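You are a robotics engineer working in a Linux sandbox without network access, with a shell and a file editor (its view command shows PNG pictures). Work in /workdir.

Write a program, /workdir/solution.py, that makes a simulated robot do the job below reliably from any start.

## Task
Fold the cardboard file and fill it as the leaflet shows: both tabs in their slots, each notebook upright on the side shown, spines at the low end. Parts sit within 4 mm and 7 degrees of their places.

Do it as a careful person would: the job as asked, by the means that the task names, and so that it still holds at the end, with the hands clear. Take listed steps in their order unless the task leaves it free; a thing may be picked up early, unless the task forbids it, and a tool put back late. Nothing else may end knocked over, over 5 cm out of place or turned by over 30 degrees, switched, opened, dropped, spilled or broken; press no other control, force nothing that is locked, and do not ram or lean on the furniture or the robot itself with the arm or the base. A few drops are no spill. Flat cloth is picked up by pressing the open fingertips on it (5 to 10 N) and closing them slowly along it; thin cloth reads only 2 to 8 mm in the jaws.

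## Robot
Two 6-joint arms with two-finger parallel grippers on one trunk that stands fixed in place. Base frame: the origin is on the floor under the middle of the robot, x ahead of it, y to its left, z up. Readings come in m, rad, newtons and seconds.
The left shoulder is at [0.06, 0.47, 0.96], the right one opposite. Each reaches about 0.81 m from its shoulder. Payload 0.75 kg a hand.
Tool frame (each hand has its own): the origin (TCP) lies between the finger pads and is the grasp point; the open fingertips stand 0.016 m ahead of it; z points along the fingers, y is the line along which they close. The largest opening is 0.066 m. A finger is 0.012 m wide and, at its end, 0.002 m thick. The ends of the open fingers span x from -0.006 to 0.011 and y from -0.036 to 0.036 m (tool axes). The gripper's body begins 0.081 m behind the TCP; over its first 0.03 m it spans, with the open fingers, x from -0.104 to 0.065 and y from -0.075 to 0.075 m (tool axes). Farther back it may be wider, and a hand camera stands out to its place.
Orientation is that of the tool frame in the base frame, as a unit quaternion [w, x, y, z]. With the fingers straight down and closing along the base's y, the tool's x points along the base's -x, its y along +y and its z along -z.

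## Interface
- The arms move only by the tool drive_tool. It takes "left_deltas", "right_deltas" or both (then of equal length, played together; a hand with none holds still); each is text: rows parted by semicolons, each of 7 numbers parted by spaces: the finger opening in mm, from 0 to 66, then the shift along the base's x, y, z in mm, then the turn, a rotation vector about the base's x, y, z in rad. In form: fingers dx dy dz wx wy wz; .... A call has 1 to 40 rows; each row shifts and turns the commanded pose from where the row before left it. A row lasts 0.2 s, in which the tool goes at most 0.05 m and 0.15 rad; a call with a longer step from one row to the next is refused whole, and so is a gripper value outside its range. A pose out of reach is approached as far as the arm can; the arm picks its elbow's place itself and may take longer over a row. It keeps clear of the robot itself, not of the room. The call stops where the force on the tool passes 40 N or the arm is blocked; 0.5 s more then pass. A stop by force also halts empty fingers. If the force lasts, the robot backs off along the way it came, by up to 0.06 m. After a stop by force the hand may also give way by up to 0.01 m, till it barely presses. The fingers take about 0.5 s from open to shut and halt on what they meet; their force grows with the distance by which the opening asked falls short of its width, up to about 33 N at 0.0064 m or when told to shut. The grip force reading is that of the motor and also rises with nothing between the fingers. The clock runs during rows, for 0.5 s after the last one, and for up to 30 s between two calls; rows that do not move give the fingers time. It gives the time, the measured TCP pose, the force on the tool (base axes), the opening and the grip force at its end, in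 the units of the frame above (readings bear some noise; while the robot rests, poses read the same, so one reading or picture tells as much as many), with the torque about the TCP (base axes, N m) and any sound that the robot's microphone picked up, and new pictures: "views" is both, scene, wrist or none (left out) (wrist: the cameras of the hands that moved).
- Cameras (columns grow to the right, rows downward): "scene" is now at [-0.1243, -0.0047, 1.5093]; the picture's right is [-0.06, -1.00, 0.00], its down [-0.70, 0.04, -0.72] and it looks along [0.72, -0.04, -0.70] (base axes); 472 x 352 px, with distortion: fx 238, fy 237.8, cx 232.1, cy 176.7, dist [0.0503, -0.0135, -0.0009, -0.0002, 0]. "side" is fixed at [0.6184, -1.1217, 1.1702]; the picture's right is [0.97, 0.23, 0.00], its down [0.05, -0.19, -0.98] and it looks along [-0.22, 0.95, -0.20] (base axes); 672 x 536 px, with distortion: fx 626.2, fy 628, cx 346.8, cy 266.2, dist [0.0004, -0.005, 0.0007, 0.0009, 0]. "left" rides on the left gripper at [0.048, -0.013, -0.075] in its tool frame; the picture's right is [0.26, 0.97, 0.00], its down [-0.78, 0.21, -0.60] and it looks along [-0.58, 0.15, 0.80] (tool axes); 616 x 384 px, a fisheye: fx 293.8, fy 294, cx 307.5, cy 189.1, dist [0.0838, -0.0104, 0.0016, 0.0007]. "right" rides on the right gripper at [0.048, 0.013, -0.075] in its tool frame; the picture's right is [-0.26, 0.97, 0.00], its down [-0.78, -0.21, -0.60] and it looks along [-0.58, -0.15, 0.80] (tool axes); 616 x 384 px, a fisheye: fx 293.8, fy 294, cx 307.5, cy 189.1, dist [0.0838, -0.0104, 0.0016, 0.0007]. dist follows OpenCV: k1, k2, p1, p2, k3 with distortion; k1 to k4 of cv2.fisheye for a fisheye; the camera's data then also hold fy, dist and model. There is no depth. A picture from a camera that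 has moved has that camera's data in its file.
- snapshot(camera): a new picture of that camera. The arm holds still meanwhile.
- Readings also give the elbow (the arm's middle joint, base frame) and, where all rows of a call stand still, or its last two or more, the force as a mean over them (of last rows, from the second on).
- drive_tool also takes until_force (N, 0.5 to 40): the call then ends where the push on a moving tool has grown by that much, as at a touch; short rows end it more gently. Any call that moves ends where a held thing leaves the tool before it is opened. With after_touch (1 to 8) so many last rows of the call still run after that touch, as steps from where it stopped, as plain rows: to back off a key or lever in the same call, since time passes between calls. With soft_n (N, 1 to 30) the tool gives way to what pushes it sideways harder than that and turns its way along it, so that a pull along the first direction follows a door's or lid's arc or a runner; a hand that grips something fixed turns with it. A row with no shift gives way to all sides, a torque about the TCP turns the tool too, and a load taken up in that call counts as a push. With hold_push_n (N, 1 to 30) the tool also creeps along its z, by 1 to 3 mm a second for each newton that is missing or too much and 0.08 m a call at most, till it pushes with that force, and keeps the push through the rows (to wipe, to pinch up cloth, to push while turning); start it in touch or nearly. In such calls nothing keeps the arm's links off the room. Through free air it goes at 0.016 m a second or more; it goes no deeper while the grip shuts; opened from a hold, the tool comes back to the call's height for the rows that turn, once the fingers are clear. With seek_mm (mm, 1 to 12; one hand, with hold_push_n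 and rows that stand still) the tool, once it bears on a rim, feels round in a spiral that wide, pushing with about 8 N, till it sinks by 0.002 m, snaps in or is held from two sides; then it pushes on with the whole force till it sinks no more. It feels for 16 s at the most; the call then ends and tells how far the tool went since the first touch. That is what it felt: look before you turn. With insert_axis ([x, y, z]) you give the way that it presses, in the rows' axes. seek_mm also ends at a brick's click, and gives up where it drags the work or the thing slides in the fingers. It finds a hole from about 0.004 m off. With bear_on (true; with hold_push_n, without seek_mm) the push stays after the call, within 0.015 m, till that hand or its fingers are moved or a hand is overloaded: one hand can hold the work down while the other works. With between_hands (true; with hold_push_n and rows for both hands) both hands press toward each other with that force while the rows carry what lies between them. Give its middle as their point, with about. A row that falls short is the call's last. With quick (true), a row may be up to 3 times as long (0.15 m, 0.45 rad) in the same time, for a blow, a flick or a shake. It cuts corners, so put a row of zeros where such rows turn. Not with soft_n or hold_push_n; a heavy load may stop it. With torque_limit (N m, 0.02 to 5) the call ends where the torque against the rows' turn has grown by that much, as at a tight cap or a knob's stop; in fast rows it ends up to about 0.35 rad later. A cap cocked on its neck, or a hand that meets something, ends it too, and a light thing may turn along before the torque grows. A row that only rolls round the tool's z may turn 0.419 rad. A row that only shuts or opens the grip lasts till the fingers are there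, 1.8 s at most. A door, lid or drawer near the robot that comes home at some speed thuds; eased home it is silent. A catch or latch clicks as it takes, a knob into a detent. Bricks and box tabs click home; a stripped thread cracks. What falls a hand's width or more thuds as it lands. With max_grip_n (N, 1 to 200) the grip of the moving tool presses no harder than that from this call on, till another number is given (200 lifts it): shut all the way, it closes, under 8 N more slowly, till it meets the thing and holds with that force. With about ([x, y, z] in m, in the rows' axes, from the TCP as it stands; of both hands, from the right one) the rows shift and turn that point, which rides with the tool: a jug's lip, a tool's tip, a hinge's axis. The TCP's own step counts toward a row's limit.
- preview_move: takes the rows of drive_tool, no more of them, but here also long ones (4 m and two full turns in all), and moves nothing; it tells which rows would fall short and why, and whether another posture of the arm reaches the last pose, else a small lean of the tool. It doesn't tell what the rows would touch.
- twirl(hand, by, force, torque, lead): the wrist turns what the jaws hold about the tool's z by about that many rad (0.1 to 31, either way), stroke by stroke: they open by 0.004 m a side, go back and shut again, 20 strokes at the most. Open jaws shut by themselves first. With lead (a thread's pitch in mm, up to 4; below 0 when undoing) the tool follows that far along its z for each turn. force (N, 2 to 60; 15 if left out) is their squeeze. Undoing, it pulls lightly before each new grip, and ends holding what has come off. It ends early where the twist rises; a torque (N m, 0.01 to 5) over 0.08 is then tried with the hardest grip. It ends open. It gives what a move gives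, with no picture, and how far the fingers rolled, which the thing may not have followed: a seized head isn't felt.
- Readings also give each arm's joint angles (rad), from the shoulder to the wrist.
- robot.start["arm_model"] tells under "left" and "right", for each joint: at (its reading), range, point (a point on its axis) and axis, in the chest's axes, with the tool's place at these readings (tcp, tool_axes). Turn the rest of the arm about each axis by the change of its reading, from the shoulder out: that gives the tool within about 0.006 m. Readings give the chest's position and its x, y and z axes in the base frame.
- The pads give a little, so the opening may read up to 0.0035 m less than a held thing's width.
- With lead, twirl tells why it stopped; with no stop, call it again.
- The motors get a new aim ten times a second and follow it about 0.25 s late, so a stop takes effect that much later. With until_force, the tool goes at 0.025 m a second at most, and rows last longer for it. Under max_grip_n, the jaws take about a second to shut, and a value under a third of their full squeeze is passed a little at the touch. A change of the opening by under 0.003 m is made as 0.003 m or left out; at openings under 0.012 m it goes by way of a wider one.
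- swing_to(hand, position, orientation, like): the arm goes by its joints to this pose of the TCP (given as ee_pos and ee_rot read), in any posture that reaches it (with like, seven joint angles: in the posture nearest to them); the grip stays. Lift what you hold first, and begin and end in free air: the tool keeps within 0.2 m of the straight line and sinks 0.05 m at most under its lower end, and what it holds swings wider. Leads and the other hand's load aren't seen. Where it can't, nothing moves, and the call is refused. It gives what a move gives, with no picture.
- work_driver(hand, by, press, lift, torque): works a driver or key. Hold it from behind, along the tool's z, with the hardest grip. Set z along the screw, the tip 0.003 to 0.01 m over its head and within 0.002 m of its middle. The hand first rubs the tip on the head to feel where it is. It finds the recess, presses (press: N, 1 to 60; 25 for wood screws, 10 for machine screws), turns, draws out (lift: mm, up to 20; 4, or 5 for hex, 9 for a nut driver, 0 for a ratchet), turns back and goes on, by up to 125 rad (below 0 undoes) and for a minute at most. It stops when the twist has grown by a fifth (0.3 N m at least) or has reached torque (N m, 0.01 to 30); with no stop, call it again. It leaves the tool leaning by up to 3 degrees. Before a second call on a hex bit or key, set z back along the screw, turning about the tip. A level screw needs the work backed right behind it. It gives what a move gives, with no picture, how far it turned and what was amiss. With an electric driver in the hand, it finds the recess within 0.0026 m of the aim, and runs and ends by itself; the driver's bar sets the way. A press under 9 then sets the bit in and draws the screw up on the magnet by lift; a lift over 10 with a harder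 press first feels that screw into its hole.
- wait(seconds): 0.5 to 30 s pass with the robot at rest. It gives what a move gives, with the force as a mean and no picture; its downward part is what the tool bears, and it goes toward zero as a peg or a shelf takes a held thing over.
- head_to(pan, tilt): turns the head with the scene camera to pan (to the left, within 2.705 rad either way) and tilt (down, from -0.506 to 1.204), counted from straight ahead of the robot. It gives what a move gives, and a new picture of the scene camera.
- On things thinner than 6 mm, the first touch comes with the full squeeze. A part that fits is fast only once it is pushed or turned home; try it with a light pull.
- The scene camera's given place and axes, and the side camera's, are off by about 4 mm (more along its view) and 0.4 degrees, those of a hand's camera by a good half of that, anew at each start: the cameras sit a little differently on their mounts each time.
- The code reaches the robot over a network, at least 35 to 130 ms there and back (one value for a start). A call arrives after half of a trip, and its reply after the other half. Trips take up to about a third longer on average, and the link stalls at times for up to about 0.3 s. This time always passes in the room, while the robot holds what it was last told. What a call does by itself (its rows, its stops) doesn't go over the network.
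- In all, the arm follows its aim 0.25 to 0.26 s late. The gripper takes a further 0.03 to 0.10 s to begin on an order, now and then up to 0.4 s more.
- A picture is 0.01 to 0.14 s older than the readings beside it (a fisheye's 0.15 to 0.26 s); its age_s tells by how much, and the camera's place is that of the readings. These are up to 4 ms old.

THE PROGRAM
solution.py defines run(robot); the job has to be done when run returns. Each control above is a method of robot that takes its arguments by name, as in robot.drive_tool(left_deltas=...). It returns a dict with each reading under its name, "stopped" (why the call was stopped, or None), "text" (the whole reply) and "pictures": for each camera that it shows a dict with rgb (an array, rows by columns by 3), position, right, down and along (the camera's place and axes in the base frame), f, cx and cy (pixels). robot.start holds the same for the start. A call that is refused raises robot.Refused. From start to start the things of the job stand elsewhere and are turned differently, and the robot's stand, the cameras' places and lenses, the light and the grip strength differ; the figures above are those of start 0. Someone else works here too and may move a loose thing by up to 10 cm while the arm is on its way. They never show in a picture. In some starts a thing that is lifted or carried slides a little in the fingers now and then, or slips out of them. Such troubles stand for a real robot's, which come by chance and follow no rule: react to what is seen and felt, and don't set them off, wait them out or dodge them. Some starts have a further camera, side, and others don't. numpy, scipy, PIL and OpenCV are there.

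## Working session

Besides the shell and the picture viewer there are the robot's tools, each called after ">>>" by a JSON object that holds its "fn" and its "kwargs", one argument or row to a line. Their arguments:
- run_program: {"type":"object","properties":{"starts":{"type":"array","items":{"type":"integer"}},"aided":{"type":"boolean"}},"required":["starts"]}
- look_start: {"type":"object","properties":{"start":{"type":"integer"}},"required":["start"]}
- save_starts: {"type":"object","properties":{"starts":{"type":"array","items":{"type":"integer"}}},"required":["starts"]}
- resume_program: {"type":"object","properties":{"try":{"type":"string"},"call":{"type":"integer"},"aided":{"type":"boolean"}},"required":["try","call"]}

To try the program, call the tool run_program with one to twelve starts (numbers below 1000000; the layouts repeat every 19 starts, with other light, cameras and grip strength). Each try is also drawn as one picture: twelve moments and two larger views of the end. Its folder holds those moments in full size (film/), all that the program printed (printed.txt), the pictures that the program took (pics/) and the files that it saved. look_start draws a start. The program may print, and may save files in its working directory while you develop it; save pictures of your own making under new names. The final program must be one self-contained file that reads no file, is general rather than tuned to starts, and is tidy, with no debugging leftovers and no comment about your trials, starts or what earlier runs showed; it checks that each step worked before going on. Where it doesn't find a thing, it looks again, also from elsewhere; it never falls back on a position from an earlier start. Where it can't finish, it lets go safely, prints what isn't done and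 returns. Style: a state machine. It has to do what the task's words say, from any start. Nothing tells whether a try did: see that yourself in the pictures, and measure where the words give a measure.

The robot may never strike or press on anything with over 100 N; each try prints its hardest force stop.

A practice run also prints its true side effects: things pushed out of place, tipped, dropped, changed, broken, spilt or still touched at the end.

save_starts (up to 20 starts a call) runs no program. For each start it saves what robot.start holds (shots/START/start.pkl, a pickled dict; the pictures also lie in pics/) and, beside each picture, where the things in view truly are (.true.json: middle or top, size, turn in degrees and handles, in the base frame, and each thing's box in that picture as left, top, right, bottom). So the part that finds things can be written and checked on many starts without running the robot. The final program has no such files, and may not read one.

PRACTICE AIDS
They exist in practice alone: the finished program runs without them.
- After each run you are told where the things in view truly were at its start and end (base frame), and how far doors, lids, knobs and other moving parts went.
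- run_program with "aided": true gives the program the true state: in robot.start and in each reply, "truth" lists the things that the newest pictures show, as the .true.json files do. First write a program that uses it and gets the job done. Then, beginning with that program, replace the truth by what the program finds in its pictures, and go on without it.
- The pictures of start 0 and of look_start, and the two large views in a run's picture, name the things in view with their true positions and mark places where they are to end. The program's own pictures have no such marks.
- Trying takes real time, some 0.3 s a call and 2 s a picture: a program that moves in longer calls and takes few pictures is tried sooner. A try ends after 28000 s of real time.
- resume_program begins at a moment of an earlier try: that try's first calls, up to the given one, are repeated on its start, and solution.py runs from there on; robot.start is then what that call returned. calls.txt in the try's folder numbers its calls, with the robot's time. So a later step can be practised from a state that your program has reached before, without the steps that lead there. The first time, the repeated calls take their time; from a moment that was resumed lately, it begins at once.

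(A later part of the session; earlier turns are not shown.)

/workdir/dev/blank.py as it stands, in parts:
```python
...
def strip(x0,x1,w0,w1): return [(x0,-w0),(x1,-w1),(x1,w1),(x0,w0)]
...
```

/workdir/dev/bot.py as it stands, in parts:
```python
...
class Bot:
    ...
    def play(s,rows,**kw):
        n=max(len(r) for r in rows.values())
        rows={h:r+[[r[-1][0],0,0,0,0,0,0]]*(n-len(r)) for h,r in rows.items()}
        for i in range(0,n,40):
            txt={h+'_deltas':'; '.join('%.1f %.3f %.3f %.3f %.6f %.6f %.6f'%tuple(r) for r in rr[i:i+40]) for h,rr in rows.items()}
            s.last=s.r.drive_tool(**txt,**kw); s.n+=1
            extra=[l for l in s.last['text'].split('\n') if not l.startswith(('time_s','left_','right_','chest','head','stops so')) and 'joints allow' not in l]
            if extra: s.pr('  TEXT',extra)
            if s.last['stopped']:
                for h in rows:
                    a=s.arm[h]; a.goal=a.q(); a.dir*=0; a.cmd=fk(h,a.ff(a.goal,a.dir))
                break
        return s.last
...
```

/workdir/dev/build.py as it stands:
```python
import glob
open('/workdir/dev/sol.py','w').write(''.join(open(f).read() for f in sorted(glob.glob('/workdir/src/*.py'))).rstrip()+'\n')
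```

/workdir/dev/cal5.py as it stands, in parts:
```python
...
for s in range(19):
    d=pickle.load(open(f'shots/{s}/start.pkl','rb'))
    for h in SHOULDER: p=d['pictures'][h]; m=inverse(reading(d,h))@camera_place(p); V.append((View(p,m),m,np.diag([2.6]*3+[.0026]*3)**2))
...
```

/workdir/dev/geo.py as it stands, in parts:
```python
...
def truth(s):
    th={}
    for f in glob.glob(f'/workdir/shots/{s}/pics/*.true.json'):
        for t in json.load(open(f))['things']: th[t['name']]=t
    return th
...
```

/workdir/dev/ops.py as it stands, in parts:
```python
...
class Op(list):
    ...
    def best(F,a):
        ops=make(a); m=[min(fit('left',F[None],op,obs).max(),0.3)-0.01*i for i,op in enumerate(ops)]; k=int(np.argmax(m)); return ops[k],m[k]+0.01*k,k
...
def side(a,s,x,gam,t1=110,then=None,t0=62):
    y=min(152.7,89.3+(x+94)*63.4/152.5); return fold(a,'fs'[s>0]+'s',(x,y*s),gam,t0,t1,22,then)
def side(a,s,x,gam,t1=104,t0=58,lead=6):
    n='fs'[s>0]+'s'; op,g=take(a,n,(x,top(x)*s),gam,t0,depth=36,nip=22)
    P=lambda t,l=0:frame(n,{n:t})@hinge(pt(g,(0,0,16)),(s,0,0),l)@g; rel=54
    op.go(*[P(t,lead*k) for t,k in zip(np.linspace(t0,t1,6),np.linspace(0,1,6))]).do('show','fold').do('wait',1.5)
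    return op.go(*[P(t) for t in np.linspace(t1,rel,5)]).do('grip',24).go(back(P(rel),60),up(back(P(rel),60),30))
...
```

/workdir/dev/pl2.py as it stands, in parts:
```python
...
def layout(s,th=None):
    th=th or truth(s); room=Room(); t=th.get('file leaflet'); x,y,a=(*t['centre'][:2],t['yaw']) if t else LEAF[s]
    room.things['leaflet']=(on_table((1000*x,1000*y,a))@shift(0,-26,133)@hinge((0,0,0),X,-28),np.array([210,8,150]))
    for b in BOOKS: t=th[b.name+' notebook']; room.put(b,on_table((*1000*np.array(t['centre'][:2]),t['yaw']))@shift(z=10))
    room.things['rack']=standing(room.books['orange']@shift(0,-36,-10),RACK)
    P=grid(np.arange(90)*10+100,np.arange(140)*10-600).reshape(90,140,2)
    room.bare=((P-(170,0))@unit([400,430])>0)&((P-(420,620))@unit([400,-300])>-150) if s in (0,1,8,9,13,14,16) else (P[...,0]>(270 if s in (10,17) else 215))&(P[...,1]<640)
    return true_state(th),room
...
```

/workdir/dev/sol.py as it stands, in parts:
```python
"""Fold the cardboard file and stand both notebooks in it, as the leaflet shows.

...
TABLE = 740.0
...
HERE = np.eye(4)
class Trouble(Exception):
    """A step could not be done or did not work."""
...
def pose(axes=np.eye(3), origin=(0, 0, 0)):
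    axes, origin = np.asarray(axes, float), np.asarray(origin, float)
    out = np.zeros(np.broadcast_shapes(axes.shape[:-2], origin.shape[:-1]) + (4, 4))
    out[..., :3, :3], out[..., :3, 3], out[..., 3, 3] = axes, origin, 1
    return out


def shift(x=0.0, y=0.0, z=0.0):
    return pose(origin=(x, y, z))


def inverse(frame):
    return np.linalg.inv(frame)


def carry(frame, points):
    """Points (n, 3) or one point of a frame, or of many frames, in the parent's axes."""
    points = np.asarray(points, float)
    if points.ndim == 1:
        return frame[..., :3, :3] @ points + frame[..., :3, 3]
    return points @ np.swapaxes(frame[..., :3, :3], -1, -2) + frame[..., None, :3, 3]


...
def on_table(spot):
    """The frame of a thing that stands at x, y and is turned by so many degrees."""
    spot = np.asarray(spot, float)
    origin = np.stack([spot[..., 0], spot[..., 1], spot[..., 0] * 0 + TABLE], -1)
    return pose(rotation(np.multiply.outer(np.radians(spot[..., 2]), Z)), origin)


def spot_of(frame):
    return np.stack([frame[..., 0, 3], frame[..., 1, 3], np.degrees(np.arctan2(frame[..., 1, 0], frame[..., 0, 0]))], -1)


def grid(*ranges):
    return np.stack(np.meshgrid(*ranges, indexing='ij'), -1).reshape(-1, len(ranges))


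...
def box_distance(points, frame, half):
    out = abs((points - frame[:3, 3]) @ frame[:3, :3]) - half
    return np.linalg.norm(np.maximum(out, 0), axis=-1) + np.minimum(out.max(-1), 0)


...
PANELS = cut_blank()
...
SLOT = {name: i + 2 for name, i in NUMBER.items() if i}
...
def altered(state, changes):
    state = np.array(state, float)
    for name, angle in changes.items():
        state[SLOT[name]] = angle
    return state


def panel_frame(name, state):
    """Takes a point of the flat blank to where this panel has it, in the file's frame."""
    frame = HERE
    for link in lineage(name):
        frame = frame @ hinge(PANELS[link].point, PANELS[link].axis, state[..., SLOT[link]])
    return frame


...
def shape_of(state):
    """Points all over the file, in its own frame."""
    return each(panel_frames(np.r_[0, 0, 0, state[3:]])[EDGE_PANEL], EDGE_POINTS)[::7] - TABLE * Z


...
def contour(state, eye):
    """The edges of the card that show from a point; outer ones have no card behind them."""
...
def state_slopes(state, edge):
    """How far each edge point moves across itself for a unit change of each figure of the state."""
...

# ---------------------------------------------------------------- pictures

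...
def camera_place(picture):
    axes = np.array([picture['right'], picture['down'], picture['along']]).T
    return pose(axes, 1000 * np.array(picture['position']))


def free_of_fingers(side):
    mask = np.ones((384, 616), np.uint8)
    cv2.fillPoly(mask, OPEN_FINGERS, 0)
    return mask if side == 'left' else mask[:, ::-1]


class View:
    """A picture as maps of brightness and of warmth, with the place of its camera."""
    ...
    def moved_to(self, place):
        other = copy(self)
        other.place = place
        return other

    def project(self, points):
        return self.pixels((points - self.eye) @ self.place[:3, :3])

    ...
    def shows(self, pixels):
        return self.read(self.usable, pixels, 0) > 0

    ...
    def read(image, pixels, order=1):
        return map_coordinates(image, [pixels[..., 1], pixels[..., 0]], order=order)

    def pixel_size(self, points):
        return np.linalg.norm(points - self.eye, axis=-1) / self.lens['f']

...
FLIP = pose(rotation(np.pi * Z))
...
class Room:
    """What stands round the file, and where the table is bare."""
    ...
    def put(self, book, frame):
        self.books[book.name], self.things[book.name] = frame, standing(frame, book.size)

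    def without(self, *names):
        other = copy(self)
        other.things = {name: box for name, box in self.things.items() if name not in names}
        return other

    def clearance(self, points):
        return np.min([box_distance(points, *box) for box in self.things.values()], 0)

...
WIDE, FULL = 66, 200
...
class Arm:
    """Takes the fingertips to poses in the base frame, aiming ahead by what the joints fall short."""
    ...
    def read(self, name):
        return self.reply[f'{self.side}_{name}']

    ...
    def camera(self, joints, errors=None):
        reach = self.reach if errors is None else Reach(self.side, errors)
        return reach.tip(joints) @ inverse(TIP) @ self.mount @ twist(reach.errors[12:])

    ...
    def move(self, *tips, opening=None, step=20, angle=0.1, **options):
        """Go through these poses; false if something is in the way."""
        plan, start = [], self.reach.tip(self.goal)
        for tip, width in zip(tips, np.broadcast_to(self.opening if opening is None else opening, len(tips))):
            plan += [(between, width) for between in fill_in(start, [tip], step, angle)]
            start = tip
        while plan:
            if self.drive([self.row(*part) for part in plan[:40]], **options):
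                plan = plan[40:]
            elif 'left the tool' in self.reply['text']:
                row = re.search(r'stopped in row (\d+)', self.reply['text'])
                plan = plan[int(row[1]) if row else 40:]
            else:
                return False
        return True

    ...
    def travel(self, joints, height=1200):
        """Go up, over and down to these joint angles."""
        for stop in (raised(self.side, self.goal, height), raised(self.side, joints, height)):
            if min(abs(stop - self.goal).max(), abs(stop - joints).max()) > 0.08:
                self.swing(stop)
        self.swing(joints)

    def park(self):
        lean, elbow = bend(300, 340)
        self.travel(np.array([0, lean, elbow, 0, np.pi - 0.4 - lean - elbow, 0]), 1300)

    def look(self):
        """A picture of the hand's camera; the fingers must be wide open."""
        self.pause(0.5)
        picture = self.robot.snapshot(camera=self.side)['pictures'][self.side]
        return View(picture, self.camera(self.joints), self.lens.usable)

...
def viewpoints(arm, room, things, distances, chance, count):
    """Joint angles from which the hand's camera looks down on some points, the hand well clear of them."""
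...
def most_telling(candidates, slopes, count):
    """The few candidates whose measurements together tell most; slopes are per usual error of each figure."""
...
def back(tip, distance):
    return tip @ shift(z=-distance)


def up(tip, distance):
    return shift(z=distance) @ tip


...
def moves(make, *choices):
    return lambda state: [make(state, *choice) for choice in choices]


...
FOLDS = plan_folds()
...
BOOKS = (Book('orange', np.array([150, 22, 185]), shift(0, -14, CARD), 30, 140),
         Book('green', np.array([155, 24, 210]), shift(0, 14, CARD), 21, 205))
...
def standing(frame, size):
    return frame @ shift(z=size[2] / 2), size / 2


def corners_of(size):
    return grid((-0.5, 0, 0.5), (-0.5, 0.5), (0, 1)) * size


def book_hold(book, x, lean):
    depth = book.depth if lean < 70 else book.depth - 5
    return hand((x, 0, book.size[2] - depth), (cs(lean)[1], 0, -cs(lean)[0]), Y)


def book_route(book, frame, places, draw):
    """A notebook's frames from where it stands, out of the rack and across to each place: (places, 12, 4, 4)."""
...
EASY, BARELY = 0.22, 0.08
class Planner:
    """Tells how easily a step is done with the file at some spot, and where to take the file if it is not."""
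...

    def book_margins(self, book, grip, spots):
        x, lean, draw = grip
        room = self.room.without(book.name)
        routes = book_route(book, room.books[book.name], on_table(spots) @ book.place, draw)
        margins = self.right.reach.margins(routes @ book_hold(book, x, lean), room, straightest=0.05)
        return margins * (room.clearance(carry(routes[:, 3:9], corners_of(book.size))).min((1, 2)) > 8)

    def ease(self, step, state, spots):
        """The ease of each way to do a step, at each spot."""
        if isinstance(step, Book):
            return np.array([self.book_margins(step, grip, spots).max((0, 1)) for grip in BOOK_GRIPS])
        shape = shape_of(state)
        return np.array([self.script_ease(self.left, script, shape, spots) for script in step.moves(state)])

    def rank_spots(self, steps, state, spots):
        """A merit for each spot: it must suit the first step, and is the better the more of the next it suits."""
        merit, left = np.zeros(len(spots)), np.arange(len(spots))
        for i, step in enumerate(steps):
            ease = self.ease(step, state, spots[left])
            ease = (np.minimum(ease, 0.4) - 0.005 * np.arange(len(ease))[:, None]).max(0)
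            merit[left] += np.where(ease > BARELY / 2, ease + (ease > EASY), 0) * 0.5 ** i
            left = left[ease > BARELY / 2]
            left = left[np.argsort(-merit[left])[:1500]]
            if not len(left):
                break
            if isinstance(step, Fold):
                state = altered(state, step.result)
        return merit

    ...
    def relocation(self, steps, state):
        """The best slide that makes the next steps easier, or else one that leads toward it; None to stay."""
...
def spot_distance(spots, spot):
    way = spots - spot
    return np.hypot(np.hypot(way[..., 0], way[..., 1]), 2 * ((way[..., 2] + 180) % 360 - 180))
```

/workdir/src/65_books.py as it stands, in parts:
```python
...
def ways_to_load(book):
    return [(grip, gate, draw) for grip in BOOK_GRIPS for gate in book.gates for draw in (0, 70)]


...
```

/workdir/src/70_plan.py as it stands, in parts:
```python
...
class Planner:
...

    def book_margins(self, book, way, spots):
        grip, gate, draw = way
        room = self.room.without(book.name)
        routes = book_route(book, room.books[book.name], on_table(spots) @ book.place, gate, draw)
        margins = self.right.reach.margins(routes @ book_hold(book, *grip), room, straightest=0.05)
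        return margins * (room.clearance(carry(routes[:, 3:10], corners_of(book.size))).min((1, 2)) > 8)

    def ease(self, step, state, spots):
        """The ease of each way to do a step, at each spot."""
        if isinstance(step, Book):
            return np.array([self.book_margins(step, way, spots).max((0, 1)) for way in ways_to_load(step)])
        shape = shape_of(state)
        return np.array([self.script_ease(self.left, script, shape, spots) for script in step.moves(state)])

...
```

```bash
cd /workdir; df -h . | tail -1; python3 - <<'E'
p='src/70_plan.py'; s=open(p).read()
a=s.index("    def book_margins"); b=s.index("    def ease(")
s=s[:a]+'''    def book_margins(self, book, way, spots):
        grip, gate, draw = way
        earlier = BOOKS[:[other.name for other in BOOKS].index(book.name)]
        room, files = self.room.without(book.name, *[other.name for other in earlier]), on_table(spots)
        routes = book_route(book, room.books[book.name], files @ book.place, gate, draw)
        gaps = [room.clearance(carry(routes[:, 3:10], outline_of(book.size)))]
        for other in earlier:
            in_file = carry(inverse(files)[:, None] @ routes[:, 3:10], outline_of(book.size))
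            gaps.append(box_distance(in_file, *standing(other.place, other.size)))
        margins = self.right.reach.margins(routes @ book_hold(book, *grip), room, straightest=0.05)
        return margins * (np.min(gaps, (0, 2, 3)) > 12)

'''+s[b:]
s=s.replace('''            ease = self.ease(step, state, spots[left])
            ease = (np.minimum(ease, 0.4) - 0.005 * np.arange(len(ease))[:, None]).max(0)
''','''            ease = self.best_ease(step, state, spots[left])
''')
s=s.replace('''    def rank_spots(''','''    def best_ease(self, step, state, spots):
        """The ease of the best way at each spot; the file stays at one spot for both notebooks."""
        ease = np.full(len(spots), 0.4)
        for part in BOOKS if isinstance(step, Book) else [step]:
            fair = ease > 0
            ways = self.ease(part, state, spots[fair])
            ease[fair] = np.minimum(ease[fair], (np.minimum(ways, 0.4) - 0.003 * np.arange(len(ways))[:, None]).max(0))
        return ease

    def rank_spots(''')
open(p,'w').write(s)
p='src/65_books.py'; s=open(p).read()
s=s.replace('''def corners_of(size):
    return grid((-0.5, 0, 0.5), (-0.5, 0.5), (0, 1)) * size''','''def outline_of(size):
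    return grid(np.linspace(-0.5, 0.5, 7), (-0.5, 0.5), (0, 1)) * size''')
open(p,'w').write(s)
E
cat > src/80_job.py <<'E'

# ------------------------------------------------------------------ the job

class Job:
    """A state machine: each state is a method that does its part and gives the next state."""

    MOST_TRIES, MOST_TROUBLES = 5, 14

    def __init__(self, robot):
        self.robot, self.room = robot, Room()
        self.left, self.right = Arm(robot, 'left'), Arm(robot, 'right')
        self.planner = Planner(self.room, self.left, self.right)
        self.chance = np.random.default_rng(0)
        self.working = None
        self.calibrated = False
        self.state = self.expected = None
        self.loaded = []
        self.tries, self.slides, self.troubles = Counter(), 0, 0

    def run(self, state):
        while state:
            try:
                state = state()
            except (Trouble, self.robot.Refused) as trouble:
                print('Trouble:', trouble)
                self.troubles += 1
                state = self.recover if self.troubles <= self.MOST_TROUBLES else None

    # ------------------------------------------------------------- states

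    def start(self):
        for arm in (self.left, self.right):
            arm.park()
        return self.survey

    def calibrate(self):
        calibrate(self.use(self.left), self.room, self.state, self.chance, 9, (280, 380))
        calibrate(self.use(self.right), self.room, self.state, self.chance, 6, (300, 500))
        self.calibrated = True
        return self.inspect

    def inspect(self):
        self.find_file(self.left)
        return self.decide

    def decide(self):
        steps = [fold for fold in FOLDS if not fold.done(self.state)]
        steps += [book for book in BOOKS if book.name not in self.loaded]
        if not steps:
            return self.finish
        step = steps[0]
        if self.tries[step.name] >= self.MOST_TRIES:
            return self.finish
        ease = self.planner.best_ease(step, self.state, self.state[None, :3])[0]
        if ease < EASY - 0.03 and self.slides < 3 and not self.loaded:
            coming = [later for later in steps[:4] if later is not BOOKS[1]]
            found = self.planner.relocation(coming, self.state)
            if found:
                return partial(self.slide, *found)
        self.slides = 0
        return partial(self.fold if isinstance(step, Fold) else self.load, step)

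    def slide(self, arm, script):
        self.slides += 1
        self.expected = np.r_[spot_of(on_table(self.state[:3]) @ script.carried[-1]), self.state[3:]]
        self.perform(arm, script)
        return self.inspect

    def fold(self, fold):
        way = self.choose_way(fold)
        self.expected = altered(self.state, fold.result)
        self.perform(self.left, fold.moves(self.state)[way])
        return self.inspect

    def load(self, book):
        arm = self.use(self.right)
        self.find_books()
        way = ways_to_load(book)[self.choose_way(book)]
        margins = self.planner.book_margins(book, way, self.state[None, :3])[..., 0]
        flip, posture = np.unravel_index(margins.argmax(), margins.shape)
        hold = book_hold(book, *way[0]) @ (FLIP if flip else HERE)
        place = on_table(self.state[:3]) @ book.place
        tips = book_route(book, self.room.books[book.name], place[None], *way[1:])[0] @ hold
        arm.travel(arm.reach.joints(back(tips[0], 75))[posture])
        arm.grip(46, FULL)
        if not arm.move(tips[0], step=8):
            raise Trouble(f'the hand met something over the {book.name} notebook')
        arm.grip(0)
        if abs(arm.width - book.size[1] + 1.5) > 3.5:
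            raise Trouble(f'the fingers missed the {book.name} notebook')
        arm.push = 3 * Z
        arm.move(*tips[1:3], step=10)
        arm.move(*tips[3:11])
        arm.move(up(tips[12], 130), step=4)
        arm.move(tips[12], step=7)
        arm.push = np.zeros(3)
        arm.grip(book.size[1] + 8)
        arm.move(up(tips[12], book.depth + 15), step=8)
        arm.grip(WIDE)
        self.room.put(book, place)
        self.loaded.append(book.name)
        return self.decide

    def recover(self):
        arm = self.working
        if arm:
            arm.push = np.zeros(3)
            arm.grip(WIDE)
            arm.move(back(arm.tip, 40), up(back(arm.tip, 40), 40), step=10)
        return self.inspect if self.calibrated else self.start

    def finish(self):
        self.use(None)

    # ------------------------------------------------------------ helpers

    def use(self, arm):
        """Only one arm is over the table at a time."""
        if self.working not in (None, arm):
            self.working.park()
        self.working = arm
        return arm

    def choose_way(self, step):
        ease = self.planner.ease(step, self.state, self.state[None, :3])[:, 0]
        self.tries[step.name] += 1
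        if ease.max() < BARELY:
            raise Trouble(f'no room to {step.name}')
        worth = [min(e, 0.3) - 0.005 * way - 0.06 * self.tries[step.name, way] - (e < BARELY) for way, e in enumerate(ease)]
        way = int(np.argmax(worth))
        self.tries[step.name, way] += 1
        return way

    def file_views(self, arm, count):
        """Pictures of the file from the places that tell most about it."""
        def slopes(joints):
            view = arm.lens.moved_to(arm.camera(joints))
            edge = contour(self.expected, view.eye)
            shown = view.shows(view.project(edge.points))
            return (state_slopes(self.expected, edge) / view.pixel_size(edge.points)[:, None])[shown] * shown.mean() ** 2 / 3

        things = carry(on_table(self.expected[:3]), shape_of(self.expected))
        candidates = viewpoints(self.use(arm), self.room, things, (280, 400), self.chance, 60)
        views = []
        for joints in most_telling(candidates, slopes, count):
            arm.travel(joints)
            views.append(arm.look())
        return views

    def perform(self, arm, script):
        """Play a script on the file, in the posture that suits it best."""
        frame = on_table(self.state[:3])
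        path = frame @ script.path()
        margins = arm.reach.margins(path[None], self.room)[..., 0]
        flip, posture = np.unravel_index(margins.argmax(), margins.shape)
        turned = FLIP if flip else HERE
        self.use(arm).travel(arm.reach.joints(path[0] @ turned)[posture])
        self.confirm(arm)
        arm.grip(script[0][2]['opening'], FULL)
        engaged = halted = False
        for action, args, options in script:
            if action != 'move':
                getattr(arm, action)(*args)
                engaged = True
                continue
            tips = frame @ np.array(args) @ turned
            first = np.linalg.norm((tips - arm.tip)[:, :3, 3], axis=1).argmin() if halted else 0
            opening = np.broadcast_to(options['opening'] or arm.opening, len(tips))[first:]
            halted = not arm.move(*tips[first:], **{**options, 'opening': opening})
            if halted and not engaged:
                raise Trouble('the hand met something on its way to the card')
        arm.grip(WIDE)


def run(robot):
    job = Job(robot)
    job.run(job.start)
E
sed -i "s/options\['opening'\] or arm.opening/arm.opening if options['opening'] is None else options['opening']/" src/80_job.py
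python3 dev/build.py
cat > dev/spy.py <<'E'
"""Development harness: logs, marks for resuming, and the true state."""
import sys,pickle,glob,os,time,traceback,json
sys.path.insert(0,'/workdir/dev')
import sol
from sol import *
np.set_printoptions(precision=1,suppress=True,linewidth=200)
AB={'fs':('side',-1),'ss':('side',1),'fsle':('ear',-1,-1),'fste':('ear',-1,1),'ssle':('ear',1,-1),'sste':('ear',1,1),'tow':('outer',1),'twt':('top',1),'tiw':('inner',1),'low':('outer',-1),'lwt':('top',-1),'liw':('inner',-1)}
PIV={k:PANELS[n].point for k,n in AB.items()}; PIV.update(fste=(94,-92.8,1.5),sste=(94,92.8,1.5),fsle=(-94,-61.2,1.5),ssle=(-94,61.2,1.5))
def short(name): return ''.join(w[0] for w in name.replace('cardboard file','').split()) if name.startswith('cardboard file') else None
def true_file(th,old):
    st=np.zeros(15) if old is None else old.copy(); t={short(n):x for n,x in th.items() if short(n) is not None}
    for k,n in AB.items():
        if k in t: st[SLOT[n]]=t[k]['now']
    A=[];B=[];U=[];V=[]
    for k,x in t.items():
        if k=='': A.append((0,0,1.5)); B.append(x['centre'])
        elif k in AB: M=panel_frame(AB[k],st); U.append(M[:3,:3]@PANELS[AB[k]].axis); V.append(x['axis']); A.append(carry(M,PIV[k])); B.append(x['pivot'])
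    if len(A)<2: return st,99,list(AB)
    A=np.array(A); B=1000*np.array(B); a0,b0=A.mean(0),B.mean(0)
    R=Rotation.align_vectors(np.vstack([B-b0,100*np.array(V)]),np.vstack([A-a0,100*np.array(U)]))[0].as_matrix()
    st[:3]=spot_of(pose(R,b0-R@a0)); return st,np.degrees(np.arccos(min(1,R[2,2]))),[k for k in AB if k not in t]
def text(st,stale=()):
    a=lambda *ks:'/'.join('%.0f%s'%(st[SLOT[AB[k]]]+0.,'?'*(k in stale)) for k in ks).replace('-0','0')
    return '@%.0f,%.0f,%.0f F %s S %s L %s T %s'%(*st[:3],a('fs','fsle','fste'),a('ss','ssle','sste'),a('low','lwt','liw'),a('tow','twt','tiw'))
class Spy:
    def __init__(s,robot):
        s.r=robot; s.start=robot.start; s.Refused=robot.Refused; s.out=open('out.txt','w',buffering=1); s.truth={t['name']:t for t in robot.start.get('truth',[])}; s.fresh={}; s.notes=[]; s.time=0
    def pr(s,*a): print(*a,file=s.out)
    def __getattr__(s,name):
        def call(**kw):
            try: r=getattr(s.r,name)(**kw)
            except s.Refused as e: s.notes.append('REFUSED %s %s'%(name,str(e)[:90])); raise
            s.time=r.get('time_s',s.time)
            if name in('snapshot','head_to'): t={t['name']:t for t in r.get('truth',[])}; s.truth.update(t); s.fresh.update(t)
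            else:
                for l in r['text'].split('\n'):
                    if l.startswith('heard'): s.notes.append(l[7:])
                    elif 'left the tool' in l: s.notes.append('slip')
                    elif l.startswith('stopped'): s.notes.append('STOP '+l.split(':')[1].split('(')[0].strip()[:50])
                    elif 'short' in l and not l.startswith('stops so'): s.notes.append('SHORT '+l[:100])
            return r
        return call
def pack(v): return dict(lens={k:x for k,x in v.lens.items() if k!='rgb'},png=cv2.imencode('.png',v.rgb)[1],place=v.place)
def unpack(d,side='left'): return View({**d['lens'],'rgb':cv2.imdecode(d['png'],1)},d['place'],free_of_fingers(side) if side else None)
def keep(kind,**d):
    with open('data.pkl','ab') as f: pickle.dump((kind,d),f)
def records(run):
    with open(run+'/data.pkl','rb') as f:
        while True:
            try: yield pickle.load(f)
            except EOFError: return
START=int(os.getcwd().split('start')[-1]) if 'start' in os.getcwd() else None
class Logged(Job):
    true=None; doing='begin'; stop_at=None
    def mark(s):
        d={k:v for k,v in vars(s).items() if k not in('robot','left','right','planner','working')}
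        arms={a.side:{k:v for k,v in vars(a).items() if k not in('robot','lens')} for a in(s.left,s.right)}
        for a in arms.values(): a['reply']={k:v for k,v in a['reply'].items() if k!='pictures'}
        pickle.dump((d,arms,s.working and s.working.side,s.robot.truth),open('mark%d.pkl'%s.robot.r._n,'wb'))
    def unmark(s,run,n):
        d,arms,w,s.robot.truth=pickle.load(open('/workdir/runs/%s/mark%d.pkl'%(run,n),'rb')); vars(s).update(d); s.planner=Planner(s.room,s.left,s.right)
        for a in(s.left,s.right): vars(a).update(arms[a.side])
        s.working=w and getattr(s,w)
    def choose_way(s,step):
        w=super().choose_way(step); s.doing='%s:%d(%.2f)'%(step.name.replace('the ',''),w,s.planner.ease(step,s.state,s.state[None,:3])[w,0]); return w
    def slide(s,arm,script):
        s.doing='slide %s %s'%(arm.side[0],spot_of(on_table(s.state[:3])@script.carried[-1]).round().astype(int)); return super().slide(arm,script)
    def decide(s):
        s.mark(); nxt=super().decide()
        if s.stop_at and s.stop_at(s,nxt): return None
        return nxt
    def recover(s): s.robot.notes.append('RECOVER'); return super().recover()
    def note_truth(s,extra=''):
        r=s.robot
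        if r.fresh: s.true,tilt,stale=true_file(r.fresh,s.true); t=text(s.true,stale)+(' TILT %.0f'%tilt if tilt>1.5 else '')
        else: t=''
        r.pr('%4d %-28s %s %s %s'%(r.r._n,s.doing,t,extra,' '.join(r.notes))); r.notes.clear(); s.doing='(look)'
class Aided(Logged):
    def survey(s):
        from pl2 import layout
        from geo import truth
        for pan,tilt in((0.15,0.8),(0.6,0.8),(-0.35,0.8)): r=s.robot.head_to(pan=pan,tilt=tilt); p=r['pictures']['scene']; keep('scene',view=pack(View(p,camera_place(p))),head=(pan,tilt),truth=r['truth'])
        s.robot.head_to(pan=0.15,tilt=0.8); th={**truth(START%19),**s.robot.truth}; s.true=true_file(th,None)[0]; _,room=layout(START%19,th); vars(s.room).update(vars(room))
        s.state=s.expected=s.true.copy(); return s.calibrate
    def find_file(s,arm):
        s.robot.fresh={}; views=s.file_views(arm,2); doing=s.doing; s.note_truth()
        keep('file',views=[pack(v) for v in views],side=arm.side,before=s.state,expected=s.expected,true=s.true,doing=doing); s.state=s.expected=s.true.copy()
    def confirm(s,arm):
        s.robot.fresh={}; v=arm.look(); t=true_file(s.robot.fresh,s.true)[0]; keep('hover',view=pack(v),side=arm.side,state=s.state,true=t,doing=s.doing)
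        if spot_distance(t[:3],s.state[:3])>10: s.robot.notes.append('MOVED'); s.expected=t; raise Trouble('moved')
    def book_views(s):
        arm=s.right; things=np.vstack([carry(s.room.books[b.name],outline_of(b.size)) for b in BOOKS if b.name not in s.loaded] or [carry(s.room.books[b.name],outline_of(b.size)) for b in BOOKS])
        s.robot.fresh={}; views=[]
        for q in viewpoints(s.use(arm),s.room,things,(280,420),s.chance,2): arm.travel(q); views.append(arm.look())
        keep('books',views=[pack(v) for v in views],truth=dict(s.robot.truth),loaded=list(s.loaded))
    def true_book(s,b): t=s.robot.truth[b.name+' notebook']; return on_table((*1000*np.array(t['centre'][:2]),t['yaw']))@shift(z=1000*t['centre'][2]-b.size[2]/2-TABLE),t['tilt']
    def find_books(s):
        s.book_views()
        for b in BOOKS: s.room.put(b,s.true_book(b)[0])
    def load(s,book):
        nxt=super().load(book); s.robot.fresh={}; s.file_views(s.right,1); s.note_truth(); s.report(); return nxt
    def report(s):
        for b in BOOKS:
            if b.name in s.loaded: F,tilt=s.true_book(b); D=inverse(on_table(s.true[:3]))@F; s.robot.pr('    ',b.name,D[:3,3],'yaw %.0f tilt %.0f'%(spot_of(D)[2],tilt))
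def launch(robot,cls,resume=None,first='decide',**attrs):
    spy=Spy(robot); t=time.time()
    if resume: spy.start=pickle.load(open('/workdir/runs/%s/start.pkl'%resume[0],'rb'))
    pickle.dump(dict(spy.start),open('start.pkl','wb')); job=cls(spy)
    if resume: job.unmark(*resume)
    for k,v in attrs.items(): setattr(cls,k,staticmethod(v) if callable(v) else v)
    try: job.run(getattr(job,first) if resume else job.start)
    except Exception: spy.pr(traceback.format_exc()[-900:])
    spy.pr('END',job.doing,' '.join(spy.notes),'sim %.0f real %.0f'%(spy.time,time.time()-t))
E
cat > solution.py <<'E'
import sys; sys.path.insert(0,'/workdir/dev')
from spy import *
def run(robot): launch(robot,Aided)
E
cat > dev/o <<'E'
#!/bin/bash
n=$(ls -d /workdir/runs/* | tail -1 | xargs basename | cut -d_ -f1); n=${1:-$n}
for d in /workdir/runs/${n}_*; do basename $d; cut -c1-200 $d/out.txt; grep Trouble $d/printed.txt | sort | uniq -c | cut -c1-150; done
E
python3 -c "
import sys; sys.path.insert(0,'dev'); import spy"
```

```text
/dev/vda        252G  2.4G   79G   3% /
```

>>> {"fn": "run_program", "kwargs": {
  "starts": [12,17],
  "aided": true
}}

```text
start 12: the program ran to its end; ended at 1142 s after 731 calls; force stops 0; side effects: none; picture: runs/069_start12/film.png
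truly, at the start (base frame, m): cardboard file middle [0.368, 0.283, 0.741], turned -107.0 degrees; orange notebook middle [0.339, -0.138, 0.842], turned 1.0 degrees; green notebook middle [0.34, -0.21, 0.855], turned 1.0 degrees; notebook rack middle [0.339, -0.174, 0.775], turned -89.0 degrees; cardboard file tall outer wall middle [0.321, 0.132, 0.741], turned to -0.0 degrees (shut 90.0, open 0.0); cardboard file first side tall ear middle [0.25, 0.207, 0.741], turned to 0.0 degrees (shut 90.0, open 0.0); cardboard file tall wall top middle [0.302, 0.071, 0.741], turned to -0.0 degrees (shut 90.0, open 0.0); cardboard file tall inner wall middle [0.283, 0.012, 0.741], turned to -0.0 degrees (shut 90.0, open 0.0); cardboard file second side tall ear middle [0.422, 0.154, 0.741], turned to 0.0 degrees (shut 90.0, open 0.0); cardboard file first side middle [0.287, 0.296, 0.741], turned to -0.0 degrees (shut 90.0, open 0.0); cardboard file second side middle [0.443, 0.248, 0.741], turned to -0.0 degrees (shut 90.0, open 0.0); cardboard file first side low ear middle [0.344, 0.403, 0.741], turned to 0.0 degrees (shut 90.0, open 0.0); cardboard file second side low ear middle [0.456, 0.368, 0.741], turned to 0.0 degrees (shut 90.0, open 0.0); cardboard file low outer wall middle [0.406, 0.404, 0.741], turned to 0.0 degrees (shut 90.0, open 0.0); cardboard file low wall top middle [0.416, 0.435, 0.741], turned to -0.0 degrees (shut 90.0, open 0.0)
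truly, at the end (base frame, m): cardboard file middle [0.41, 0.385, 0.741], turned -83.0 degrees; orange notebook middle [0.339, -0.138, 0.842], turned 1.0 degrees; green notebook middle [0.34, -0.21, 0.855], turned 1.0 degrees; cardboard file second side low ear middle [0.449, 0.488, 0.763], turned to 74.8 degrees (shut 90.0, open 0.0); cardboard file first side low ear middle [0.346, 0.475, 0.763], turned to 73.7 degrees (shut 90.0, open 0.0); cardboard file second side middle [0.489, 0.383, 0.76], turned to 21.9 degrees (shut 90.0, open 0.0); cardboard file low outer wall middle [0.394, 0.51, 0.742], turned to 0.1 degrees (shut 90.0, open 0.0); cardboard file low wall top middle [0.39, 0.542, 0.742], turned to 0.0 degrees (shut 90.0, open 0.0); cardboard file first side middle [0.334, 0.363, 0.76], turned to 21.9 degrees (shut 90.0, open 0.0); cardboard file second side tall ear middle [0.502, 0.298, 0.775], turned to 72.4 degrees (shut 90.0, open 0.0); cardboard file low inner wall middle [0.386, 0.574, 0.742], turned to -0.0 degrees (shut 90.0, open 0.0); blue plug middle [0.482, -0.579, 0.746], turned 0.0 degrees; cardboard file first side tall ear middle [0.342, 0.277, 0.775], turned to 73.1 degrees (shut 90.0, open 0.0); green plug middle [0.58, -0.577, 0.746], turned 0.0 degrees; green plug middle [0.632, -0.585, 0.746], turned 0.0 degrees; cardboard file tall outer wall middle [0.43, 0.228, 0.741], turned to -0.0 degrees (shut 90.0, open 0.0)
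truly, parts that move: cardboard file tall outer wall turns from 90 (shut) to 0 (open) degrees: -0 at the start, -1.8 to 0.2 on the way, -0 at the end; cardboard file first side tall ear turns from 90 (shut) to 0 (open) degrees: 0 at the start, 0 to 133 on the way, 73.1 at the end; cardboard file tall wall top turns from 90 (shut) to 0 (open) degrees: -0 at the start, -0.2 to 0.1 on the way, 0 at the end; cardboard file tall inner wall turns from 90 (shut) to 0 (open) degrees: -0 at the start, -0.2 to 0.2 on the way, -0 at the end; cardboard file second side tall ear turns from 90 (shut) to 0 (open) degrees: 0 at the start, 0 to 131.4 on the way, 72.4 at the end; cardboard file first side turns from 90 (shut) to 0 (open) degrees: -0 at the start, -0 to 52.6 on the way, 21.9 at the end; cardboard file second side turns from 90 (shut) to 0 (open) degrees: -0 at the start, -0 to 52.9 on the way, 21.9 at the end; cardboard file first side low ear turns from 90 (shut) to 0 (open) degrees: 0 at the start, 0 to 136.1 on the way, 73.7 at the end
Trouble: no room to fold the first side
Trouble: no room to fold the first side
Trouble: no room to fold the first side
Trouble: no room to fold the first side
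Trouble: no room to fold the first side

start 17: the program ran to its end; ended at 1007 s after 647 calls; force stops 3, the hardest at 43 N; side effects: none; picture: runs/069_start17/film.png
truly, at the start (base frame, m): cardboard file middle [0.476, 0.315, 0.741], turned -85.0 degrees; orange notebook middle [0.462, -0.075, 0.842], turned -27.0 degrees; green notebook middle [0.429, -0.139, 0.855], turned -27.0 degrees; cardboard file first side tall ear middle [0.395, 0.2, 0.741], turned to 0.0 degrees (shut 90.0, open 0.0); cardboard file first side middle [0.395, 0.297, 0.741], turned to -0.0 degrees (shut 90.0, open 0.0); blue plug middle [0.532, -0.529, 0.746], turned 0.0 degrees; cardboard file tall outer wall middle [0.489, 0.158, 0.741], turned to 0.0 degrees (shut 90.0, open 0.0); cardboard file first side low ear middle [0.408, 0.417, 0.741], turned to 0.0 degrees (shut 90.0, open 0.0); cardboard file tall wall top middle [0.495, 0.094, 0.741], turned to -0.0 degrees (shut 90.0, open 0.0); green plug middle [0.63, -0.527, 0.746], turned 0.0 degrees; cardboard file second side middle [0.558, 0.311, 0.741], turned to -0.0 degrees (shut 90.0, open 0.0); cardboard file low outer wall middle [0.465, 0.441, 0.741], turned to 0.0 degrees (shut 90.0, open 0.0); cardboard file second side tall ear middle [0.574, 0.216, 0.741], turned to 0.0 degrees (shut 90.0, open 0.0); cardboard file low wall top middle [0.462, 0.474, 0.741], turned to -0.0 degrees (shut 90.0, open 0.0); cardboard file second side low ear middle [0.525, 0.427, 0.741], turned to 0.0 degrees (shut 90.0, open 0.0); cardboard file tall inner wall middle [0.5, 0.032, 0.741], turned to -0.0 degrees (shut 90.0, open 0.0)
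truly, at the end (base frame, m): cardboard file middle [0.456, 0.357, 0.741], turned -74.0 degrees; orange notebook middle [0.462, -0.075, 0.842], turned -27.0 degrees; green notebook middle [0.429, -0.139, 0.855], turned -27.0 degrees; cardboard file low inner wall middle [0.413, 0.503, 0.787], turned to 68.8 degrees (shut 90.0, open 0.0); cardboard file second side low ear middle [0.47, 0.464, 0.769], turned to 67.3 degrees (shut 90.0, open 0.0); cardboard file first side low ear middle [0.391, 0.439, 0.77], turned to 73.1 degrees (shut 90.0, open 0.0); cardboard file low wall top middle [0.412, 0.507, 0.758], turned to 20.0 degrees (shut 90.0, open 0.0); cardboard file second side middle [0.526, 0.365, 0.775], turned to 41.9 degrees (shut 90.0, open 0.0); cardboard file first side middle [0.398, 0.327, 0.779], turned to 48.9 degrees (shut 90.0, open 0.0); cardboard file low outer wall middle [0.421, 0.477, 0.749], turned to 14.0 degrees (shut 90.0, open 0.0); cardboard file second side tall ear middle [0.548, 0.281, 0.79], turned to 72.2 degrees (shut 90.0, open 0.0); cardboard file first side tall ear middle [0.426, 0.246, 0.794], turned to 74.4 degrees (shut 90.0, open 0.0); blue plug middle [0.532, -0.529, 0.746], turned 0.0 degrees; green plug middle [0.63, -0.527, 0.746], turned 0.0 degrees; cardboard file tall outer wall middle [0.501, 0.207, 0.756], turned to 13.6 degrees (shut 90.0, open 0.0)
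truly, parts that move: cardboard file first side tall ear turns from 90 (shut) to 0 (open) degrees: 0 at the start, 0 to 134.5 on the way, 74.4 at the end; cardboard file first side turns from 90 (shut) to 0 (open) degrees: -0 at the start, -0 to 95.4 on the way, 48.9 at the end; cardboard file tall outer wall turns from 90 (shut) to 0 (open) degrees: 0 at the start, -1.2 to 92.1 on the way, 13.6 at the end; cardboard file first side low ear turns from 90 (shut) to 0 (open) degrees: 0 at the start, 0 to 135.6 on the way, 73.1 at the end; cardboard file tall wall top turns from 90 (shut) to 0 (open) degrees: -0 at the start, -0.4 to 0.8 on the way, -0.1 at the end; cardboard file second side turns from 90 (shut) to 0 (open) degrees: -0 at the start, -0 to 95.3 on the way, 41.9 at the end; cardboard file low outer wall turns from 90 (shut) to 0 (open) degrees: 0 at the start, -0.3 to 63.4 on the way, 14 at the end; cardboard file second side tall ear turns from 90 (shut) to 0 (open) degrees: 0 at the start, 0 to 131.2 on the way, 72.2 at the end
```

```bash
cd /workdir; dev/o
```

```text
069_start12
  95 begin                        @368,283,-107 F 0/0/0 S 0/0/0 L 0/0/0 T 0/0/0  
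 121 lift first low ear:0(0.49)   @362,264,-106 F 0/28/0 S 0/0/0 L 0/0/0 T 0/0/0  
 150 crease first low ear:0(0.51) @364,264,-106 F 0/75/0 S 0/0/0 L 0/0/0 T 0/0/0  
 176 lift first side:0(0.31)      @363,264,-105 F 23/74/0 S 1/0/0 L 0/0/0? T 0/0/0  
 205 crease first tall ear:6(0.34) @368,261,-106 F 22/74/73 S 0/0/0 L 1/0/0 T 0/0/0  
 231 lift second low ear:0(0.67)  @364,253,-106 F 22/74/73 S 0/31/0 L 0/0/0 T 0/0/0  
 260 crease second low ear:0(0.51) @367,253,-106 F 22/74/73 S 0/75/0 L 0/0/0 T 0/0/0  
 286 lift second side:0(0.47)     @367,254,-107 F 22/74/73 S 23/75/0 L 1/0/0 T 0/0/0  
 315 crease second tall ear:5(0.28) @357,255,-106 F 22/74/73 S 22/75/73 L 0/0/0 T 0/0/0  
 339 slide l [400 380 -60]        @388,359,-96 F 22/74/73 S 22/75/72 L 0/0/0 T 0/0/0  
 361 slide l [400 380 -60]        @406,377,-92 F 22/74/73 S 22/75/72 L 0/0/0 T 0/0/0  
 385 slide l [400 380 -60]        @410,382,-89 F 22/74/73 S 22/75/72 L 0/0/0 T 0/0/0  
 395 (look)                       @410,382,-89 F 22/74/73 S 22/75/72 L 0/0/0 T 0/0/0  RECOVER
 419 slide l [400 380 -60]        @410,383,-88 F 22/74/73 S 22/75/72 L 0/0/0 T 0/0/0  
 443 slide l [400 380 -60]        @410,384,-86 F 22/74/73 S 22/75/72 L 0/0/0 T 0/0/0  
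 467 slide l [400 380 -60]        @408,384,-86 F 22/74/73 S 22/75/72 L 0/0/0 T 0/0/0  
 479 (look)                       @408,384,-86 F 22/74/73 S 22/75/72 L 0/0/0 T 0/0/0  RECOVER
 503 slide l [400 380 -60]        @409,384,-85 F 22/74/73 S 22/75/72 L 0/0/0 T 0/0/0  
 527 slide l [400 380 -60]        @410,385,-84 F 22/74/73 S 22/75/72 L 0/0/0 T 0/0/0  
 551 slide l [400 380 -60]        @409,385,-84 F 22/74/73 S 22/75/72 L 0/0/0 T 0/0/0  
 563 (look)                       @409,385,-84 F 22/74/73 S 22/75/72 L 0/0/0 T 0/0/0  RECOVER
 587 slide l [400 380 -60]        @410,385,-83 F 22/74/73 S 22/75/72 L 0/0/0 T 0/0/0  
 611 slide l [400 380 -60]        @410,385,-83 F 22/74/73 S 22/75/72 L 0/0/0 T 0/0/0  
 635 slide l [400 380 -60]        @410,385,-83 F 22/74/73 S 22/75/72 L 0/0/0 T 0/0/0  
 647 (look)                       @410,385,-83 F 22/74/73 S 22/75/72 L 0/0/0 T 0/0/0  RECOVER
 671 slide l [400 380 -60]        @409,385,-83 F 22/74/73 S 22/75/72 L 0/0/0 T 0/0/0  
 695 slide l [400 380 -60]        @409,385,-83 F 22/74/73 S 22/75/72 L 0/0/0 T 0/0/0  
 719 slide l [400 380 -60]        @410,385,-83 F 22/74/73 S 22/75/72 L 0/0/0 T 0/0/0  
 730 (look)                       @410,385,-83 F 22/74/73 S 22/75/72 L 0/0/0 T 0/0/0  RECOVER
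END (look)  sim 1142 real 1326
      5 Trouble: no room to fold the first side
069_start17
  95 begin                        @475,315,-85 F 0/0/0 S 0/0/0 L 0/0/0 T 0/0/0  
 121 lift first low ear:0(0.60)   @476,309,-84 F 0/31/0 S 0/0/0 L 0/0/0 T 0/0/0  
 150 crease first low ear:0(0.56) @475,309,-84 F 0/75/0 S 0/0/0 L 0/0/0 T 0/0/0?  
 176 lift first side:1(0.30)      @474,309,-85 F 24/73/0 S 1/0/0 L 0/0/0 T 0/0/0  
 203 crease first tall ear:4(0.41) @481,307,-86 F 22/73/73 S 0/0/0 L 1/0/0 T 0/0/0  
 229 lift second low ear:0(0.47)  @481,301,-86 F 22/73/73 S 0/30/0 L 0/0/0 T 0/0/0  
 258 crease second low ear:2(0.41) @480,301,-86 F 22/73/73 S 0/75/0 L 0/0/0 T 0/0/0  
 284 lift second side:1(0.30)     @481,301,-86 F 22/73/73 S 24/74/0 L 1/0/0 T 0/0/0  
 308 slide l [400 420 -60]        @403,401,-77 F 22/73/73 S 23/74/0 L 0/0/0 T 0/0/0  
 337 crease second tall ear:4(0.27) @397,399,-76 F 22/73/73 S 22/74/73 L 0/0/0 T 0/0/0  
 361 slide l [420 400 -60]        @419,401,-69 F 22/73/73 S 22/74/72 L 0/0/0 T 0/0/0  
 390 fold first side:3(0.31)      @422,402,-68 F 51/73/72 S 22/74/72 L 0/0/0 T 0/0/0  
 419 fold second side:6(0.32)     @425,401,-69 F 50/73/72 S 50/73/72 L 0/0/0 T 0/0/0  
 442 raise tall wall:7(0.29)      @427,378,-69 F 48/73/72 S 49/74/72 L 0/0/0 T 17/0/0  
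 467 raise tall wall:9(0.38)      @425,386,-72 F 48/73/73 S 49/74/72 L 0/0/0 T 38/0/1  
 492 raise low wall:2(0.57)       @417,416,-59 F 47/73/56 S 48/74/72 L 36/0/0 T 24/0/0  STOP the force on the tool passed its limit at 41 N
 519 crease first tall ear:0(0.37) @418,415,-60 F 46/73/77 S 48/74/72 L 35/0/0 T 24/0/0  
 544 raise tall wall:11(0.48)     @417,442,-68 F 46/73/77 S 47/74/72 L 33/0/0 T 38/1/0  
 569 curl low wall:0(0.69)        @437,387,-69 F 39/66/77 S 39/67/72 L 12/20/69 T 35/0/0  
 596 fold first side:1(0.62)      @435,389,-69 F 52/64/74 S 41/67/72 L 12/20/69 T 8/0/0  
 621 raise tall wall:6(0.32)      @451,375,-72 F 49/64/74 S 41/67/72 L 13/20/69 T 15/0/0  STOP the force on the tool passed its limit at 42 N
 646 raise tall wall:10(0.47)     @456,356,-74 F 49/73/74 S 42/67/72 L 14/20/69 T 14/0/0  STOP the force on the tool passed its limit at 43 N
END (look)  sim 1006 real 1211
```

```bash
cd /workdir; sed -n 468,493p runs/069_start17/calls.txt | cut -c1-110; python3 - <<'E'
import re,collections,os,glob
T=collections.Counter(); N=collections.Counter(); p=0
for l in open('/workdir/runs/069_start17/calls.txt'):
    m=re.search(r'([\d.]+) ?s\b',l); k=re.search(r'(swing_to|drive_tool|wait|snapshot|head_to)',l)
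    if m and k: T[k[1]]+=float(m[1])-p; p=float(m[1]); N[k[1]]+=1
print(T,N); print(os.listdir('/workdir/runs/069_start17/film'))
E
```

```text
468 711.4 s swing_to
469 712.7 s swing_to
470 713.7 s wait
471 713.8 s snapshot
472 714.9 s drive_tool
473 715.6 s drive_tool
474 717.4 s drive_tool
475 718.4 s drive_tool
476 723.3 s drive_tool
477 725.4 s wait
478 730.2 s drive_tool
479 732.0 s drive_tool
480 733.5 s drive_tool
481 734.9 s drive_tool
482 737.7 s swing_to
483 740.3 s swing_to
484 741.5 s swing_to
485 742.5 s wait
486 742.6 s snapshot
487 743.8 s swing_to
488 745.9 s swing_to
489 746.9 s swing_to
490 748.0 s wait
491 748.1 s snapshot
492 749.4 s swing_to
493 751.1 s swing_to
Counter({'swing_to': 468.99999999999994, 'drive_tool': 399.0000000000002, 'wait': 126.10000000000014, 'snapshot': 6.499999999999726, 'head_to': 5.9}) Counter({'swing_to': 239, 'drive_tool': 225, 'wait': 99, 'snapshot': 80, 'head_to': 4})
['10_883s.png', '04_151s.png', '01_16s.png', '08_604s.png', '07_514s.png', '05_243s.png', '00_0s.png', '02_68s.png', '09_716s.png', '03_107s.png', '06_336s.png', '11_1007s.png']
```

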